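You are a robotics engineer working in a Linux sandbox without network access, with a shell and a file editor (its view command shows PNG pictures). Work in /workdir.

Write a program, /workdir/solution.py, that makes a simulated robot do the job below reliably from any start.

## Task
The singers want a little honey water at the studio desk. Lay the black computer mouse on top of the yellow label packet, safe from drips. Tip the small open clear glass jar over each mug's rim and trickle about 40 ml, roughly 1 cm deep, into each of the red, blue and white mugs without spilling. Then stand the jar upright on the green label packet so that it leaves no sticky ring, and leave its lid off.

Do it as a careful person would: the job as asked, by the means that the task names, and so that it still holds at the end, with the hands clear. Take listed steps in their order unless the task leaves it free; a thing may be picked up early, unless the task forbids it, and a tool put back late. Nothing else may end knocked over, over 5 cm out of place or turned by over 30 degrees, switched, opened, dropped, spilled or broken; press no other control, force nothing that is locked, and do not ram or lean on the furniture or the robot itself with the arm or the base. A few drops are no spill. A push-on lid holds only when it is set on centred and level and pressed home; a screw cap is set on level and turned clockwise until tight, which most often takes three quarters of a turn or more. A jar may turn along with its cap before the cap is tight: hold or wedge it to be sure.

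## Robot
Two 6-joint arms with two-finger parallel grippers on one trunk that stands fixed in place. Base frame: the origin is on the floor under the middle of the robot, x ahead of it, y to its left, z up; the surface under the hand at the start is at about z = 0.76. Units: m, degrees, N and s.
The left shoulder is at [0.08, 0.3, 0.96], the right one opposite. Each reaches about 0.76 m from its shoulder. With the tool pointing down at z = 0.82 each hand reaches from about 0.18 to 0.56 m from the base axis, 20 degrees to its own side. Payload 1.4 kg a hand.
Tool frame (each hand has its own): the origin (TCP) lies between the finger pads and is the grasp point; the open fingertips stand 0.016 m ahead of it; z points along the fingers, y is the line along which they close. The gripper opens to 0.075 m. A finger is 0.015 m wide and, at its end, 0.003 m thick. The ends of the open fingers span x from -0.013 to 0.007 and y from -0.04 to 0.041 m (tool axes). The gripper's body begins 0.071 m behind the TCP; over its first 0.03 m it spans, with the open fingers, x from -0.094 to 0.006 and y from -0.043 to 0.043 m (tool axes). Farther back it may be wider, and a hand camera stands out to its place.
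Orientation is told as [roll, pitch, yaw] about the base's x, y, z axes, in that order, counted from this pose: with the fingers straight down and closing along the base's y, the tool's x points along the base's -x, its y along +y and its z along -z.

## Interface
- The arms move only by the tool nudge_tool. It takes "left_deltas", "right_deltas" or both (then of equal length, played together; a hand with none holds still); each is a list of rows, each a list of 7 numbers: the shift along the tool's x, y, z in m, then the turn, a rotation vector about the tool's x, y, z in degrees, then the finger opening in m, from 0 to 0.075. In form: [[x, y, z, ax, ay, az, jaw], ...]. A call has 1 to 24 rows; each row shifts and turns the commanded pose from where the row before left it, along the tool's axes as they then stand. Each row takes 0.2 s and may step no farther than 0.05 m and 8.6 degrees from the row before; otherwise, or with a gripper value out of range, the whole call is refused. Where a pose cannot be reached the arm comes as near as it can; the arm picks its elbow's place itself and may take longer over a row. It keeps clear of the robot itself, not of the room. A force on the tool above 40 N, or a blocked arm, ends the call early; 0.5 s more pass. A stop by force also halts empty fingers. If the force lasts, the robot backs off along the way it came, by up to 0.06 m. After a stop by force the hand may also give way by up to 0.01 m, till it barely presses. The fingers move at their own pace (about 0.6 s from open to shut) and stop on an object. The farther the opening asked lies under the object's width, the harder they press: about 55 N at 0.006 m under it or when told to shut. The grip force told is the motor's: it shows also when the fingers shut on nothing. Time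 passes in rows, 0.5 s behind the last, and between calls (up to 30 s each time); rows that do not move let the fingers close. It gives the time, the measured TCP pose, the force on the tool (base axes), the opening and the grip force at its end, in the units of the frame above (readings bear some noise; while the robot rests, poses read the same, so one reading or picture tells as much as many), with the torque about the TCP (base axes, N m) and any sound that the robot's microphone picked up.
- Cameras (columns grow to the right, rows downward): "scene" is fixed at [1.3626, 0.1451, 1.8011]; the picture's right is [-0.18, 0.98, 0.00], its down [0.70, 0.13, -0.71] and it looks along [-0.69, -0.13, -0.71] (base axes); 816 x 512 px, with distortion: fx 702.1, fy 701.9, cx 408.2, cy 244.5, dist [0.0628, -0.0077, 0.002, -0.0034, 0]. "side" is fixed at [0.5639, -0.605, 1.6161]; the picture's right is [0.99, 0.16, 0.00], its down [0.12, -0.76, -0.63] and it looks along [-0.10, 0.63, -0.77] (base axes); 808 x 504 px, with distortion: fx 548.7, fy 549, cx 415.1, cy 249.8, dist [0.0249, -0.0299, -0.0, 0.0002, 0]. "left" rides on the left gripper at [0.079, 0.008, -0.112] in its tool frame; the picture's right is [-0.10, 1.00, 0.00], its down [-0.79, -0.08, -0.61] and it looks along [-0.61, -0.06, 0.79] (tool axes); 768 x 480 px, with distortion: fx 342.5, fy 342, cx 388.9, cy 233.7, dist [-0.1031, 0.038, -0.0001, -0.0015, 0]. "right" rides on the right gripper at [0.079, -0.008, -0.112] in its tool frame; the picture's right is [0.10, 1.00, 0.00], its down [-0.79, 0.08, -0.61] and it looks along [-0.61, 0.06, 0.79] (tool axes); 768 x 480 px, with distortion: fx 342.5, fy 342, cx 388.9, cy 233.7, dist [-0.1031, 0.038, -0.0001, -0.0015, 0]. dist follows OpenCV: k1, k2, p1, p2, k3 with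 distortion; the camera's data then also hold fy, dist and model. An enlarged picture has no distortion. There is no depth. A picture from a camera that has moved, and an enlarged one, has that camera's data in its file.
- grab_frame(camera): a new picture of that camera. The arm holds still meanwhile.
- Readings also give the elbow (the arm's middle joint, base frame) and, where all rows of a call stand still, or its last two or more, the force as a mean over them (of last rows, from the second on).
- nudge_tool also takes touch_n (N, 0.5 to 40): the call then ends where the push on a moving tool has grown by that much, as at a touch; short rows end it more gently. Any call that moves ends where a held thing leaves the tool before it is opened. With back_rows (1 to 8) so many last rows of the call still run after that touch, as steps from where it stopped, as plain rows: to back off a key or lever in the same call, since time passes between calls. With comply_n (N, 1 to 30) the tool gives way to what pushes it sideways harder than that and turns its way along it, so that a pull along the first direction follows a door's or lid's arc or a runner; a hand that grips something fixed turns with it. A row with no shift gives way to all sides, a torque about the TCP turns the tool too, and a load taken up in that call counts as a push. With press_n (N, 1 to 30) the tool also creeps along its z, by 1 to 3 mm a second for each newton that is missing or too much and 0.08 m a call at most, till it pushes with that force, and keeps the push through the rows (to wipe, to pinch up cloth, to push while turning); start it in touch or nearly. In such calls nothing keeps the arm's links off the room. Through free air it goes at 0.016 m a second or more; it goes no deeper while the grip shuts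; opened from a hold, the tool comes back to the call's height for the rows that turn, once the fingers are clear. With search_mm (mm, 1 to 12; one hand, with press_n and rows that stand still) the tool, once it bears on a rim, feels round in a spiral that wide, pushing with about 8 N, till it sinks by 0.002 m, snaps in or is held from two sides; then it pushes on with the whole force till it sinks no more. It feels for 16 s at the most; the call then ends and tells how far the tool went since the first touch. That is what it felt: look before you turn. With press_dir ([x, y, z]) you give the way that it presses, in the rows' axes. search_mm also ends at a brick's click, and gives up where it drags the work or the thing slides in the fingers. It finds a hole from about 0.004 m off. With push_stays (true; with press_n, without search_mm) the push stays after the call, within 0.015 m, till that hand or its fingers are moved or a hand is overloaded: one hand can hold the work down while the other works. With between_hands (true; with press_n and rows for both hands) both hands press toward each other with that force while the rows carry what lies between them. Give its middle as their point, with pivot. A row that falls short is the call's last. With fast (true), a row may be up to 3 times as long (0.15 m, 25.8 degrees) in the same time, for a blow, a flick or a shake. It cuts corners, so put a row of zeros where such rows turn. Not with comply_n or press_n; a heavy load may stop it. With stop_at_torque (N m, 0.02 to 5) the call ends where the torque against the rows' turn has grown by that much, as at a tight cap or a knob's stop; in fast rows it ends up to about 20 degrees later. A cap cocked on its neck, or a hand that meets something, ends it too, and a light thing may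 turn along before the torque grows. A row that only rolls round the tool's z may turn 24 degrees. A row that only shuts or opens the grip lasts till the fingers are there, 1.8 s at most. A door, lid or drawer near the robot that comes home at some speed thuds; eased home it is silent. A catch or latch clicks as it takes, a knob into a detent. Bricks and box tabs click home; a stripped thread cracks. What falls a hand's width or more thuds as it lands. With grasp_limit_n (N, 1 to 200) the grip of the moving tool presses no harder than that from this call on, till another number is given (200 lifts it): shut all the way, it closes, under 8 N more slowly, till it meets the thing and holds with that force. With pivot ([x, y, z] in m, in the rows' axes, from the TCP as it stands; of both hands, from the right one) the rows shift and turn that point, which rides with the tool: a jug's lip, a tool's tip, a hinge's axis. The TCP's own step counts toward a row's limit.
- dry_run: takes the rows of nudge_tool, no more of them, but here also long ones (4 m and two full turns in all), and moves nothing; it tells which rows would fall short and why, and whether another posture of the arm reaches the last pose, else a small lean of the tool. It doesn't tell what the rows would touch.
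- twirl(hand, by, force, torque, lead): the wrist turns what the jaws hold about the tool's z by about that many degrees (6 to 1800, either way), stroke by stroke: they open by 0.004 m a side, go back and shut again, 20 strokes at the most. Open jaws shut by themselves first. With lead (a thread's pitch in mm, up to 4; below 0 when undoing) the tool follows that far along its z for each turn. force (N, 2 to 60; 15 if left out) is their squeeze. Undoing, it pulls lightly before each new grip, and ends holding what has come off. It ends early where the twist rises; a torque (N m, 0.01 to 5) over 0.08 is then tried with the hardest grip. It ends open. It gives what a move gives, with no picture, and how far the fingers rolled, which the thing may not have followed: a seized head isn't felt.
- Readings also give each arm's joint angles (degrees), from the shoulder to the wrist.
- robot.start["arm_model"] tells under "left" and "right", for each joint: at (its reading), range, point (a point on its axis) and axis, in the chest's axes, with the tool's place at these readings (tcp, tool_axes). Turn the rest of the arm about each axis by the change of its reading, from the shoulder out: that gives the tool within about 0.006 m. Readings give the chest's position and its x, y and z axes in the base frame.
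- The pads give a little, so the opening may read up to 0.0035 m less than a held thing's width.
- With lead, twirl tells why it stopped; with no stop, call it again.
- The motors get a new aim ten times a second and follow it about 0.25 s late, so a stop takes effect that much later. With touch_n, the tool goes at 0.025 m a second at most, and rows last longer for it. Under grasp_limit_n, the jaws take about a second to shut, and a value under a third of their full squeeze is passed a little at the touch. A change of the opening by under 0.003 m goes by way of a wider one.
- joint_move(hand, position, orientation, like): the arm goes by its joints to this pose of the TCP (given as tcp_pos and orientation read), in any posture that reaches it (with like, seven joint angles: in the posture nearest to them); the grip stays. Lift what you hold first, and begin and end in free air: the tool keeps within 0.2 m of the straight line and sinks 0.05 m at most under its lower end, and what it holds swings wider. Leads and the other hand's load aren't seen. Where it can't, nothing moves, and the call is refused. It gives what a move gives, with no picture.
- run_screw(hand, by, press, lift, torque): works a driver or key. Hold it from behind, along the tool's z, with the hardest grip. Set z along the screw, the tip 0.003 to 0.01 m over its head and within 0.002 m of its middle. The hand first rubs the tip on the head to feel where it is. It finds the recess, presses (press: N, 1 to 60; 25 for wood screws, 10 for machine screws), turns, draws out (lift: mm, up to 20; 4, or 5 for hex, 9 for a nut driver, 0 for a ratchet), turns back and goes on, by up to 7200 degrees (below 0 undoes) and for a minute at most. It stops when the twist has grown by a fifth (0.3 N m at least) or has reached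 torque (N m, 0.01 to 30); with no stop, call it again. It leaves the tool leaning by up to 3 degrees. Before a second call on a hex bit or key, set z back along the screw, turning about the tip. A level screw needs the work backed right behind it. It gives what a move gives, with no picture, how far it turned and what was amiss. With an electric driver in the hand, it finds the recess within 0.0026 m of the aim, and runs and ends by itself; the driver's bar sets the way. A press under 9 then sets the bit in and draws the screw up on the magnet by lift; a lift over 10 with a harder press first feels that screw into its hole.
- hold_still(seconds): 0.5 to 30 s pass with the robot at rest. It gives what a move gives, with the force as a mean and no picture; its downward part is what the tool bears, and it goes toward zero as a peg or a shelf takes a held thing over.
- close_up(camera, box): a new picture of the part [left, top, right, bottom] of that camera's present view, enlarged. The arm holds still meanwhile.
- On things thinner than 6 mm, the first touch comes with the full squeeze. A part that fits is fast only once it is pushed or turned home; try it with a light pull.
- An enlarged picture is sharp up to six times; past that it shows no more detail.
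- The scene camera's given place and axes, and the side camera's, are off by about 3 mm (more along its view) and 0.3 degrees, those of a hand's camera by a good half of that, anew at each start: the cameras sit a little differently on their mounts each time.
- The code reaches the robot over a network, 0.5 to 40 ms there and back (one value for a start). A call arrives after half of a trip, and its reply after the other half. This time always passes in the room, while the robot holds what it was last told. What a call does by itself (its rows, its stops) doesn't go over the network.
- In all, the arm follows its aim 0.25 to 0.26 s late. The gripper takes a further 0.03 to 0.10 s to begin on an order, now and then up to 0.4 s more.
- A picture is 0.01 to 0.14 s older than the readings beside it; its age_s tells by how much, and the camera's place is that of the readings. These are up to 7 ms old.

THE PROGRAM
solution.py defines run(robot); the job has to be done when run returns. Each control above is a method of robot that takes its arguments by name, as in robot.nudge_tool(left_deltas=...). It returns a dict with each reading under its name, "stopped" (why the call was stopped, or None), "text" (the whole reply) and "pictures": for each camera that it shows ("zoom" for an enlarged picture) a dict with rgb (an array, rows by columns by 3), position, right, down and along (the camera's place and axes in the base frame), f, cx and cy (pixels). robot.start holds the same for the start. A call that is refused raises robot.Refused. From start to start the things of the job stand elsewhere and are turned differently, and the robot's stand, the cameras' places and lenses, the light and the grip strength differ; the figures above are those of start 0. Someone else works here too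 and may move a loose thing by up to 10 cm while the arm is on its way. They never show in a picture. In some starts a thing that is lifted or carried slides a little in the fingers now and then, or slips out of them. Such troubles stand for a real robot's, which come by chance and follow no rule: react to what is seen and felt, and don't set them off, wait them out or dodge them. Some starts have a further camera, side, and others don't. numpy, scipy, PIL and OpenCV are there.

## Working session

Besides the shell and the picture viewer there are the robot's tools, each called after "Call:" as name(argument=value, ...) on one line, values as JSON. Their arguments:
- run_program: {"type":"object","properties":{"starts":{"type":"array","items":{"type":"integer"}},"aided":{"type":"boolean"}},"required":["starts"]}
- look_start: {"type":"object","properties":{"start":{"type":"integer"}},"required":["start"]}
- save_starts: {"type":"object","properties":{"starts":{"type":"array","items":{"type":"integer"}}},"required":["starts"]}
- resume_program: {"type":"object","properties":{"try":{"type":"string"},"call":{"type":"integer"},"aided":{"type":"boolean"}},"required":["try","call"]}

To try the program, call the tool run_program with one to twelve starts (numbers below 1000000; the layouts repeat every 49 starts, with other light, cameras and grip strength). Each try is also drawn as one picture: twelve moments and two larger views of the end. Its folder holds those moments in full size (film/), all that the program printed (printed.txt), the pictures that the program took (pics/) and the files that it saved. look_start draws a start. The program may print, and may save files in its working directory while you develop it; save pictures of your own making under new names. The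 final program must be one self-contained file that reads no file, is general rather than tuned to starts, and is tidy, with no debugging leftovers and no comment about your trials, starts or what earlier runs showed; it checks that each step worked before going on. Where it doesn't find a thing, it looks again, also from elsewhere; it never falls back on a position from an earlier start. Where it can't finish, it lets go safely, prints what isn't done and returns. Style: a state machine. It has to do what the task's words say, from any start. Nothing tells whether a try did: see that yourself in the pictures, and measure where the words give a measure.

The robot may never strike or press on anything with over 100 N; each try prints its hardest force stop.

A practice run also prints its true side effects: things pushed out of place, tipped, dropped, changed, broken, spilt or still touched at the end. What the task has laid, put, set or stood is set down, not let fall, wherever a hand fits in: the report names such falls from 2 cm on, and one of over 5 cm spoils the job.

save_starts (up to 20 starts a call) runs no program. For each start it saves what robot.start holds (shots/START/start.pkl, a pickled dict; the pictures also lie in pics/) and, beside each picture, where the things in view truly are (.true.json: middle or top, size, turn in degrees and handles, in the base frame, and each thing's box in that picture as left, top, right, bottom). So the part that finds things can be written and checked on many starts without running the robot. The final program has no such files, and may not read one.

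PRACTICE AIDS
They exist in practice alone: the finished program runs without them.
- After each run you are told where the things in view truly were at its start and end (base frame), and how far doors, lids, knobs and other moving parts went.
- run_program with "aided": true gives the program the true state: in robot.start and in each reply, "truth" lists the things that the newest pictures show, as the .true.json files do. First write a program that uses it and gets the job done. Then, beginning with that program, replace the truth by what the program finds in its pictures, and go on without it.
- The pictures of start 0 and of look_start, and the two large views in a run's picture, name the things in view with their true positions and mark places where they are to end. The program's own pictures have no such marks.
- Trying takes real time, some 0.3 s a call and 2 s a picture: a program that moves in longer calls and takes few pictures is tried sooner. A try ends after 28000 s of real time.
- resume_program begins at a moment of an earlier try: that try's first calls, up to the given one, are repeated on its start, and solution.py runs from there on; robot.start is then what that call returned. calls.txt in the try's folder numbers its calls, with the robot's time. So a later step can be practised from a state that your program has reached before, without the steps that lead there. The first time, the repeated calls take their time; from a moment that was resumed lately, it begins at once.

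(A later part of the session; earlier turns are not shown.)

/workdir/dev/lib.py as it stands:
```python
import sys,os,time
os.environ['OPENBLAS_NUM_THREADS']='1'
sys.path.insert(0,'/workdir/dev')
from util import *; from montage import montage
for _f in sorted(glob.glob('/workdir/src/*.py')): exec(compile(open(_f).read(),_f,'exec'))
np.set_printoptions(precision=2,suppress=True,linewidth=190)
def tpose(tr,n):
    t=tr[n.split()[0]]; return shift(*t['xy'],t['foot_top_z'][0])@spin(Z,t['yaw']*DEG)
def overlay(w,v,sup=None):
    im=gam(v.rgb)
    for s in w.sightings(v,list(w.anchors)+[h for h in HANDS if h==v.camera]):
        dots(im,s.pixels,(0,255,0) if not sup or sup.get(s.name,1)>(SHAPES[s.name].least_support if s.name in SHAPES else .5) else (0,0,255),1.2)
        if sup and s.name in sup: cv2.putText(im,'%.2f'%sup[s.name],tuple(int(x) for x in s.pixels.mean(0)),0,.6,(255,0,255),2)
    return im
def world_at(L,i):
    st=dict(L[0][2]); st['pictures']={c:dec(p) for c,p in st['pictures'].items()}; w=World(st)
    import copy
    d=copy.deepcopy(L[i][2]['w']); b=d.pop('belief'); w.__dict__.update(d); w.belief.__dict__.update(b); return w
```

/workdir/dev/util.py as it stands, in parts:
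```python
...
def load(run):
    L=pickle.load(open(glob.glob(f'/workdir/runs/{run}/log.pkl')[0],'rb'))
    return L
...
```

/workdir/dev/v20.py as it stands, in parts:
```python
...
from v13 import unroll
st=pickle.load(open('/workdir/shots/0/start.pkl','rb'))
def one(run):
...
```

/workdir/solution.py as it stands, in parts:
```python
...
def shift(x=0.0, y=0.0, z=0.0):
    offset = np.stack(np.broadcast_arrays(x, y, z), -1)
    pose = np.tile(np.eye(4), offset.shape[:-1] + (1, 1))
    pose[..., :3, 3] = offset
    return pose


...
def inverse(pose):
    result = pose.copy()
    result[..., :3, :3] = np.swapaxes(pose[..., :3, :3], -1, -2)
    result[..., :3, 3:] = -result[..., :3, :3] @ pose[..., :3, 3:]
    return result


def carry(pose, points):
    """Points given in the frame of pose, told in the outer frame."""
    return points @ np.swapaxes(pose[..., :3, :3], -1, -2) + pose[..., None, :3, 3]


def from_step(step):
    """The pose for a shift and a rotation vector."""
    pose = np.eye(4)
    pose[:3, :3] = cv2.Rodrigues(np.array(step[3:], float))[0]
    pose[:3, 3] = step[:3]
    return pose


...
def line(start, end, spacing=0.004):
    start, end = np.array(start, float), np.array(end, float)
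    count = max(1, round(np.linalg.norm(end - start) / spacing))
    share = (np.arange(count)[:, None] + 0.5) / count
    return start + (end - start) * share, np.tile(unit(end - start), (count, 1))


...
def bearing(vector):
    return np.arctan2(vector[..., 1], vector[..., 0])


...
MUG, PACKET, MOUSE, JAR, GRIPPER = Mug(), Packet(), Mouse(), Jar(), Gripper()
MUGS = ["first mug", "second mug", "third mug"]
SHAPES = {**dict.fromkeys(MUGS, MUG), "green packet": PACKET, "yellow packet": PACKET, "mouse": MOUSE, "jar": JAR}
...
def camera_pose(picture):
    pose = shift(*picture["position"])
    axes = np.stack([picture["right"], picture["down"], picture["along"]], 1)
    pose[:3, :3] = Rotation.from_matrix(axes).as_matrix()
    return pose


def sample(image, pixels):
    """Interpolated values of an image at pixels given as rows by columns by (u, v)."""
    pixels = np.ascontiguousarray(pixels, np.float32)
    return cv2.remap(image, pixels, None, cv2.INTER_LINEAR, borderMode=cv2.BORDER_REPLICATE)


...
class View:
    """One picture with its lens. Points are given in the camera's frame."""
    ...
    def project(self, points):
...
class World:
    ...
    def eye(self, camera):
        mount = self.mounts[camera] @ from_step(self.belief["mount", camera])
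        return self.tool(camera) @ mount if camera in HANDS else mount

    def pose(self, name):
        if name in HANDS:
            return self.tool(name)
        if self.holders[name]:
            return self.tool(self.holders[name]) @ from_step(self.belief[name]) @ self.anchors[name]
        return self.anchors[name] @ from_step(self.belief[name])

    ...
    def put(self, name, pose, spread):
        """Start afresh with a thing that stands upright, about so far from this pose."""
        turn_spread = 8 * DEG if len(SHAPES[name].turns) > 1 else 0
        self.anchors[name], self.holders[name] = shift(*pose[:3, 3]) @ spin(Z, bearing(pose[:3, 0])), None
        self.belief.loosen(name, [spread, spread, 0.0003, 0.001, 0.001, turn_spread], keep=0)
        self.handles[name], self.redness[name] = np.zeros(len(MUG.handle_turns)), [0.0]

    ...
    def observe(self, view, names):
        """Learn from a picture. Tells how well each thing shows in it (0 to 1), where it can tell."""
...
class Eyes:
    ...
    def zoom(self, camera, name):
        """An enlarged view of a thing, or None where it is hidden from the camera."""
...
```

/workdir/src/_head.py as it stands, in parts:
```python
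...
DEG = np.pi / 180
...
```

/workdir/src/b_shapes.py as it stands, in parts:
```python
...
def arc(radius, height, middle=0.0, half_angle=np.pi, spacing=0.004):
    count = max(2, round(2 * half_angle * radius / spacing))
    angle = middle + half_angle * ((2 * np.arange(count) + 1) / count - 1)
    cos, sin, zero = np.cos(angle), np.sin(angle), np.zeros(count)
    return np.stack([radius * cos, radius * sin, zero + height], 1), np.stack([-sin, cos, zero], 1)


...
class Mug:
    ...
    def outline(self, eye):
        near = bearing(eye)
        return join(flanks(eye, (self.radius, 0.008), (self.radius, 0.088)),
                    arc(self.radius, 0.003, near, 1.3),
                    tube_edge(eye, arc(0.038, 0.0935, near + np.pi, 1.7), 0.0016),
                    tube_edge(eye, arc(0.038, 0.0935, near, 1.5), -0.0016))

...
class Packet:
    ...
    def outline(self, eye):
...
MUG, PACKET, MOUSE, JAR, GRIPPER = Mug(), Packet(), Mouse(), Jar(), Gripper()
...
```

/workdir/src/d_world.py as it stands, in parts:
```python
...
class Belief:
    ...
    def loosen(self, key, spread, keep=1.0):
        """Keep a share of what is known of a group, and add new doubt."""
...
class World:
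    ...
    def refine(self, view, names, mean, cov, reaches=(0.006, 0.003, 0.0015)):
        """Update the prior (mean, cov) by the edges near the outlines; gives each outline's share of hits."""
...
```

View /workdir/out/m1.png

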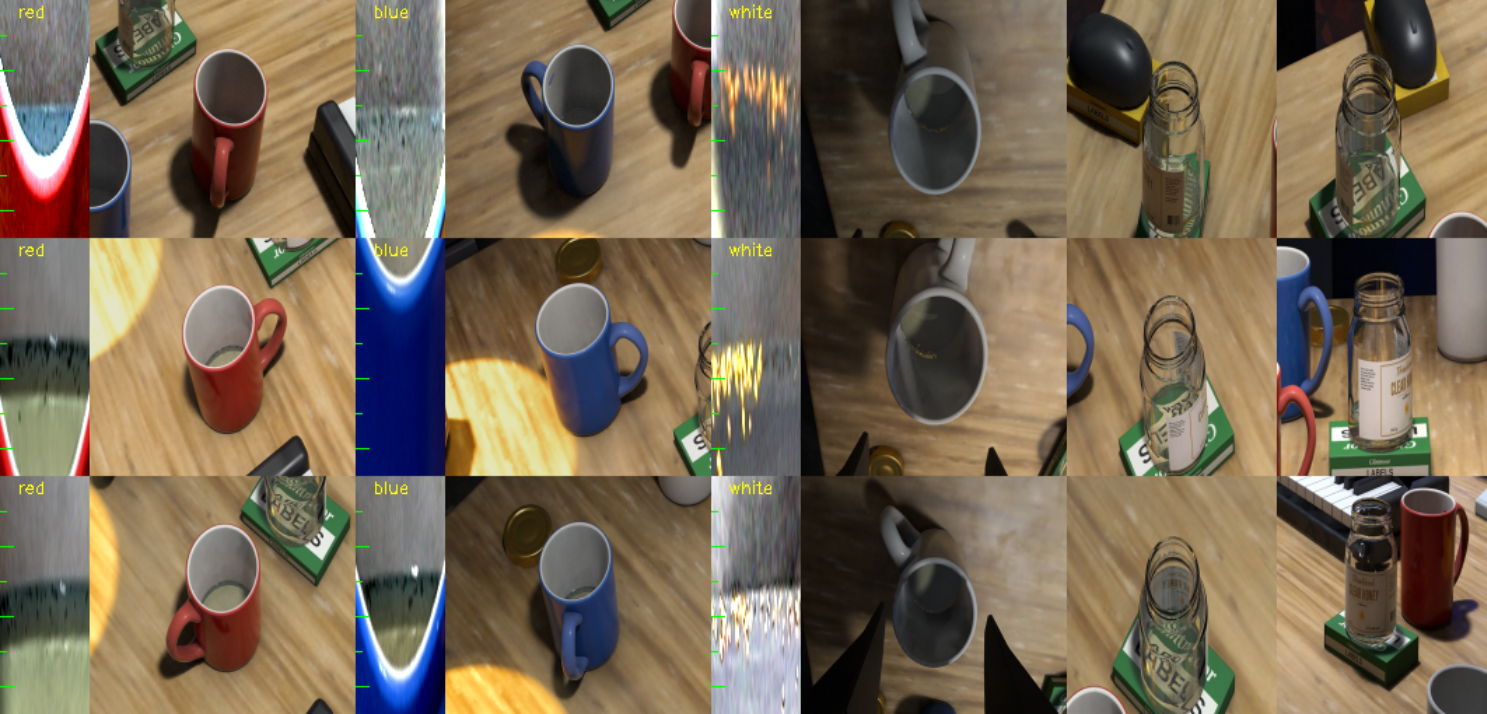

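```bash
cd /workdir/dev && cat > v21.py <<'EOF'
from lib import *
st=pickle.load(open('/workdir/shots/0/start.pkl','rb'))
def wall(v,T,r=.0358,half=.6,W=64):
    far=bearing(inverse(T)[:3,3])+np.pi; z,a=np.meshgrid(np.arange(.030,-.004,-.0002),far+np.linspace(-half,half,W),indexing='ij')
    im=sample(v.rgb,v.project(carry(T,np.stack([r*np.cos(a),r*np.sin(a),z],-1).reshape(-1,3))).reshape(*z.shape,2))
    im=np.clip(128+(im/np.median(im[:30],(0,1))-1)*220,0,255).astype(np.uint8)[...,::-1].copy()
    for k in range(0,30,5):
        y=int((30-k)*5); cv2.line(im,(0,y),(4 if k%10 else 9,y),(0,255,0))
    return im
D='/workdir/runs/039_start845241/pics/'
def P(f):
    p=json.load(open(f[:-3]+'json')); p['rgb']=cv2.imread(f)[...,::-1]; return p
st=dict(st); st['pictures']=dict(st['pictures'])
for c in ('scene','side'): st['pictures'][c]=P(f'/workdir/runs/037_start845241/pics/000_{c}.png')
tiles=[]; c0=np.array([.469,-.351,.76])
for f in sorted(glob.glob(D+'*zoom.png')):
    p=P(f); cam=[c for c in ('scene','side') if np.linalg.norm(np.subtract(p['position'],st['pictures'][c]['position']))<.01]
    if not cam: continue
    v=View(cam[0],p); w=World(st); px=v.project(carry(inverse(w.eye(cam[0])),(c0+[0,0,.047])[None]))[0]
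    if np.abs(px/np.array(v.size)-.5).max()>.15: continue
    w.put('first mug',shift(*c0),.004); w.handles['first mug']=np.zeros(45) if 0 else w.handles.get('first mug')
    s=w.observe(v,['first mug']); print(f,cam,s)
    t=wall(v,inverse(w.eye(cam[0]))@w.pose('first mug')); h,wd=v.rgb.shape[:2]
    tiles+=[cv2.resize(t,None,fx=2,fy=2),cv2.resize(np.uint8(255*(p['rgb'][...,::-1]/255)**.6),(int(340*wd/h),2*len(t)),interpolation=cv2.INTER_AREA)]
f=sorted(glob.glob(D+'*zoom.png'))[-3]; im=cv2.imread(f); tiles=tiles[:4]+[cv2.resize(np.uint8(255*(im/255)**.6),(int(340*im.shape[1]/im.shape[0]),len(tiles[0])),interpolation=cv2.INTER_AREA)]
cv2.imwrite('/workdir/out/m1.png',np.hstack(tiles))
EOF
python3 v21.py; cd ..; md5sum solution.py
```

```text
/workdir/runs/039_start845241/pics/191_zoom.png ['scene'] {'first mug': 0.968}
40b13dbaf91a3bd01352b6dcb2e24b4c  solution.py
```

View /workdir/out/m1.png

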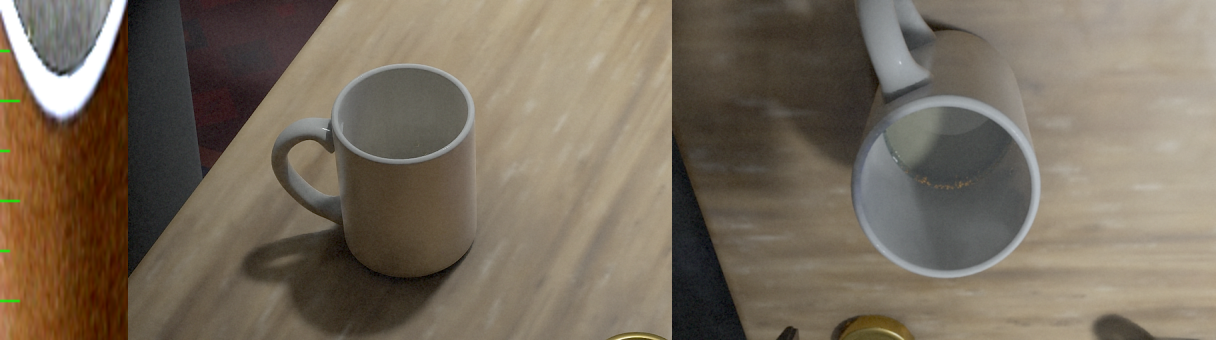

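```bash
cd /workdir/dev && sed -n 1,12p v21.py > v22.py && cat >> v22.py <<'EOF'
from scipy.optimize import least_squares
tiles=[]
for run,c0 in (('039_start845241',(.469,-.351)),('040_start704714',(.508,-.253)),('041_start917641',(.456,-.277))):
    f=sorted(glob.glob(f'/workdir/runs/{run}/pics/*zoom.png'))[-3]; p=P(f); v=View('scene',p)
    s2=dict(st); s2['pictures']=dict(st['pictures'],scene=p); best=(-1,)
    for dx in np.arange(-.03,.031,.01):
        for dy in np.arange(-.03,.031,.01):
            w=World(s2); w.put('first mug',shift(c0[0]+dx,c0[1]+dy,.76),.01); w.belief.loosen(('mount','scene'),np.repeat([.01,3*DEG],3))
            s=w.refine(v,['first mug'],w.belief.mean.copy(),w.belief.cov).get('first mug',0)
            if s>best[0]: best=(s,inverse(w.eye('scene'))@w.pose('first mug'))
    T=best[1]; print(run,best[0],inverse(T)[:3,3].round(3))
    im=np.uint8(255*(p['rgb'][...,::-1]/255)**.6).copy()
    for q in v.project(carry(T,MUG.outline(inverse(T)[:3,3])[0])): cv2.circle(im,tuple(np.round(q).astype(int).tolist()),1,(0,255,0),-1)
    for q in v.project(carry(T,arc(.0358,.015,bearing(-inverse(T)[:3,3]),1.0)[0])): cv2.circle(im,tuple(np.round(q).astype(int).tolist()),1,(0,0,255),-1)
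    h,wd=im.shape[:2]; im=im[int(h*.03):int(h*.9),int(wd*.25):int(wd*.75)]
    t=cv2.resize(wall(v,T),None,fx=2,fy=3); tiles+=[t,cv2.resize(im,(int(len(t)*im.shape[1]/im.shape[0]),len(t)))]
cv2.imwrite('/workdir/out/m1.png',np.hstack(tiles))
EOF
python3 v22.py
```

```text
039_start845241 0.40625 [-0.09  0.03  0.33]
040_start704714 0 [-0.04  0.    0.27]
041_start917641 0 [-0.04  0.04  0.27]
```

View /workdir/out/m1.png

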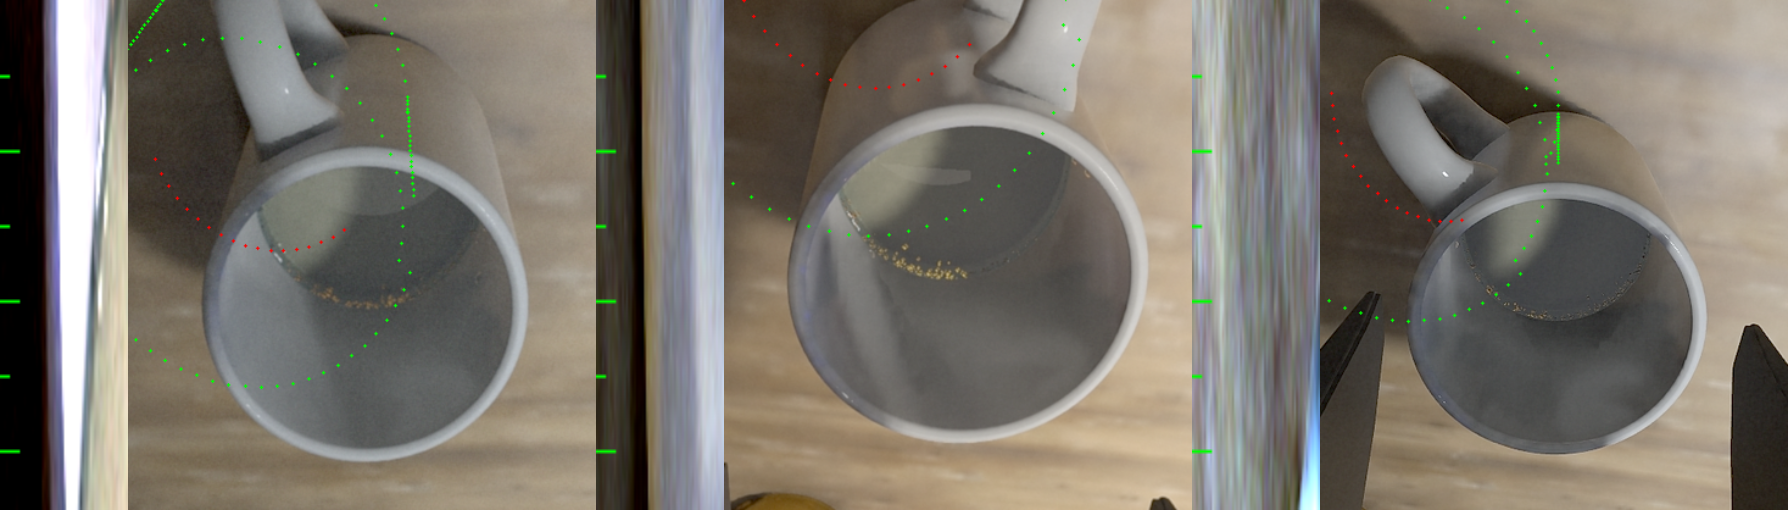

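```bash
cd /workdir/dev && sed -n 1,12p v21.py > v22.py && cat >> v22.py <<'EOF'
from scipy.optimize import least_squares
tiles=[]
for run,c0,x0,pts in (('039_start845241',(.469,-.351),128,(203,527,462,34,375)),('041_start917641',(.456,-.277),1320,(1408,1706,454,111,1557))):
    f=sorted(glob.glob(f'/workdir/runs/{run}/pics/*zoom.png'))[-3]; p=P(f); v=View('scene',p)
    h,wd=p['rgb'].shape[:2]; k=(int(h*.9)-int(h*.03))/510
    X_=lambda x:(x-x0)*k+int(wd*.25); Y_=lambda y:y*k+int(h*.03)
    want=np.array([X_(pts[0]),X_(pts[1]),Y_(pts[2]),Y_(pts[3]),X_(pts[4])])
    T0=inverse(camera_pose(p))@shift(*c0,.76)
    def res(x):
        T=from_step(x)@T0; r=v.project(carry(T,arc(.0396,.0935,spacing=.0005)[0])); b=v.project(carry(T,arc(.039,.003,spacing=.0005)[0]))
        return np.r_[np.array([r[:,0].min(),r[:,0].max(),r[:,1].max(),b[:,1].min(),b[:,0].mean()])-want,x/np.repeat([.02,.06],3)]*np.r_[1,1,1,1,.2,np.ones(6)]
    T=from_step(least_squares(res,np.zeros(6)).x)@T0
    w=World(dict(st,pictures=dict(st['pictures'],scene=p))); w.mounts['scene']=shift(*c0,.76)@inverse(T)
    w.put('first mug',shift(*c0,.76),.001); w.belief.loosen('first mug',np.array([.001,.001,.002,1*DEG,1*DEG,0]))
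    s=w.refine(v,['first mug'],w.belief.mean.copy(),w.belief.cov); T=inverse(w.eye('scene'))@w.pose('first mug'); print(run,s)
    im=np.uint8(255*(p['rgb'][...,::-1]/255)**.6).copy()
    for q in v.project(carry(T,MUG.outline(inverse(T)[:3,3])[0])): cv2.circle(im,tuple(np.round(q).astype(int).tolist()),1,(0,255,0),-1)
    for q in v.project(carry(T,arc(.0358,.015,bearing(-inverse(T)[:3,3]),1.0)[0])): cv2.circle(im,tuple(np.round(q).astype(int).tolist()),1,(0,0,255),-1)
    im=im[int(h*.03):int(h*.9),int(wd*.25):int(wd*.75)]
    t=cv2.resize(wall(v,T),None,fx=2,fy=3); tiles+=[t,cv2.resize(im,(int(len(t)*im.shape[1]/im.shape[0]),len(t)))]
cv2.imwrite('/workdir/out/m1.png',np.hstack(tiles))
EOF
python3 v22.py; md5sum ../solution.py
```

```text
039_start845241 {}
041_start917641 {}
40b13dbaf91a3bd01352b6dcb2e24b4c  ../solution.py
```

View /workdir/out/m1.png

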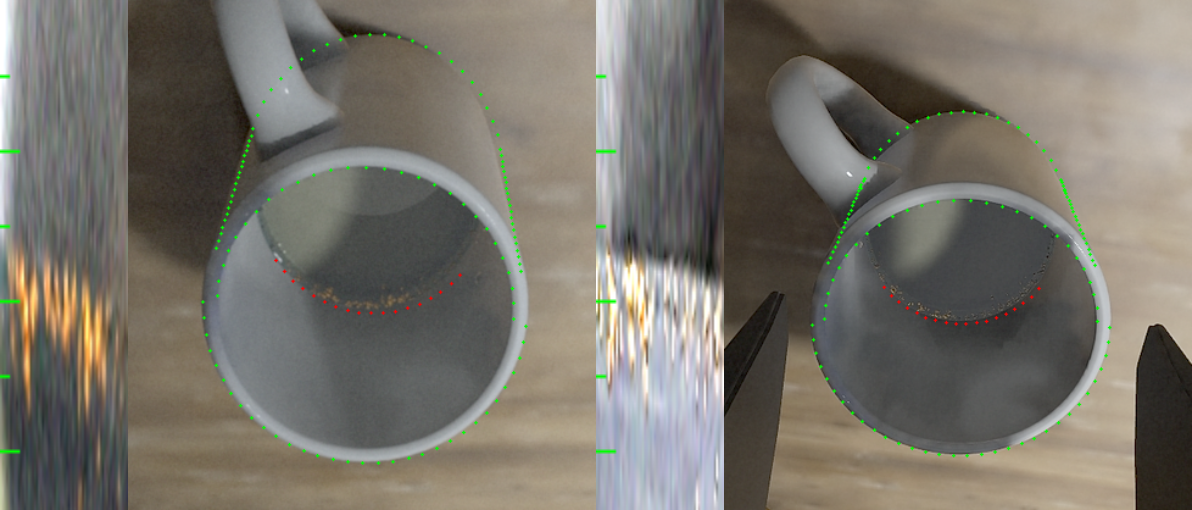

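```bash
cd /workdir && for d in runs/023_* runs/028_*; do if ! grep -q "The job is done" $d/printed.txt; then echo "== $d"; grep -E "^(Not|[A-Z_]+:)" $d/printed.txt | cut -c1-170 | uniq -c | head -8; fi; done; echo; grep -E "^(Not|[A-Z_]+:)" runs/023_*/printed.txt | cut -c1-150 | head -30; cmp solution.py runs/037_start917641/solution.py && echo same
```

```text
== runs/023_start41
      1 TAKE: not where it was: mouse
      9 SET_DOWN: the hand didn't get to its place
      1 Not done: the mouse is not on the yellow packet; the jar is not on the green packet; the red mug lacks its portion; the blue mug lacks its portion; the white mug lacks it
== runs/023_start47
     10 DECIDE: no way to handle the jar
      1 Not done: the jar is not on the green packet; the red mug lacks its portion; the blue mug lacks its portion; the white mug lacks its portion
== runs/028_start988
      1 TAKE: stopped in row 17 (right hand): the held thing left the tool; the commanded pose is now the measured one
      9 TAKE: not where it was: jar
      1 Not done: the jar is not on the green packet; the red mug lacks its portion; the blue mug lacks its portion; the white mug lacks its portion

runs/023_start39/printed.txt:TAKE: not where it was: mouse
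runs/023_start39/printed.txt:TAKE: stopped in row 8 (left hand): the held thing left the tool; the commanded pose is now the measured one
runs/023_start41/printed.txt:TAKE: not where it was: mouse
runs/023_start41/printed.txt:SET_DOWN: the hand didn't get to its place
runs/023_start41/printed.txt:SET_DOWN: the hand didn't get to its place
runs/023_start41/printed.txt:SET_DOWN: the hand didn't get to its place
runs/023_start41/printed.txt:SET_DOWN: the hand didn't get to its place
runs/023_start41/printed.txt:SET_DOWN: the hand didn't get to its place
runs/023_start41/printed.txt:SET_DOWN: the hand didn't get to its place
runs/023_start41/printed.txt:SET_DOWN: the hand didn't get to its place
runs/023_start41/printed.txt:SET_DOWN: the hand didn't get to its place
runs/023_start41/printed.txt:SET_DOWN: the hand didn't get to its place
runs/023_start41/printed.txt:Not done: the mouse is not on the yellow packet; the jar is not on the green packet; the red mug lacks its portion; the b
runs/023_start46/printed.txt:TAKE: stopped in row 12 (left hand): the held thing left the tool; the commanded pose is now the measured one
runs/023_start46/printed.txt:TAKE: not where it was: mouse
runs/023_start47/printed.txt:DECIDE: no way to handle the jar
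runs/023_start47/printed.txt:DECIDE: no way to handle the jar
runs/023_start47/printed.txt:DECIDE: no way to handle the jar
runs/023_start47/printed.txt:DECIDE: no way to handle the jar
runs/023_start47/printed.txt:DECIDE: no way to handle the jar
runs/023_start47/printed.txt:DECIDE: no way to handle the jar
runs/023_start47/printed.txt:DECIDE: no way to handle the jar
runs/023_start47/printed.txt:DECIDE: no way to handle the jar
runs/023_start47/printed.txt:DECIDE: no way to handle the jar
runs/023_start47/printed.txt:DECIDE: no way to handle the jar
runs/023_start47/printed.txt:Not done: the jar is not on the green packet; the red mug lacks its portion; the blue mug lacks its portion; the white mu
same
```

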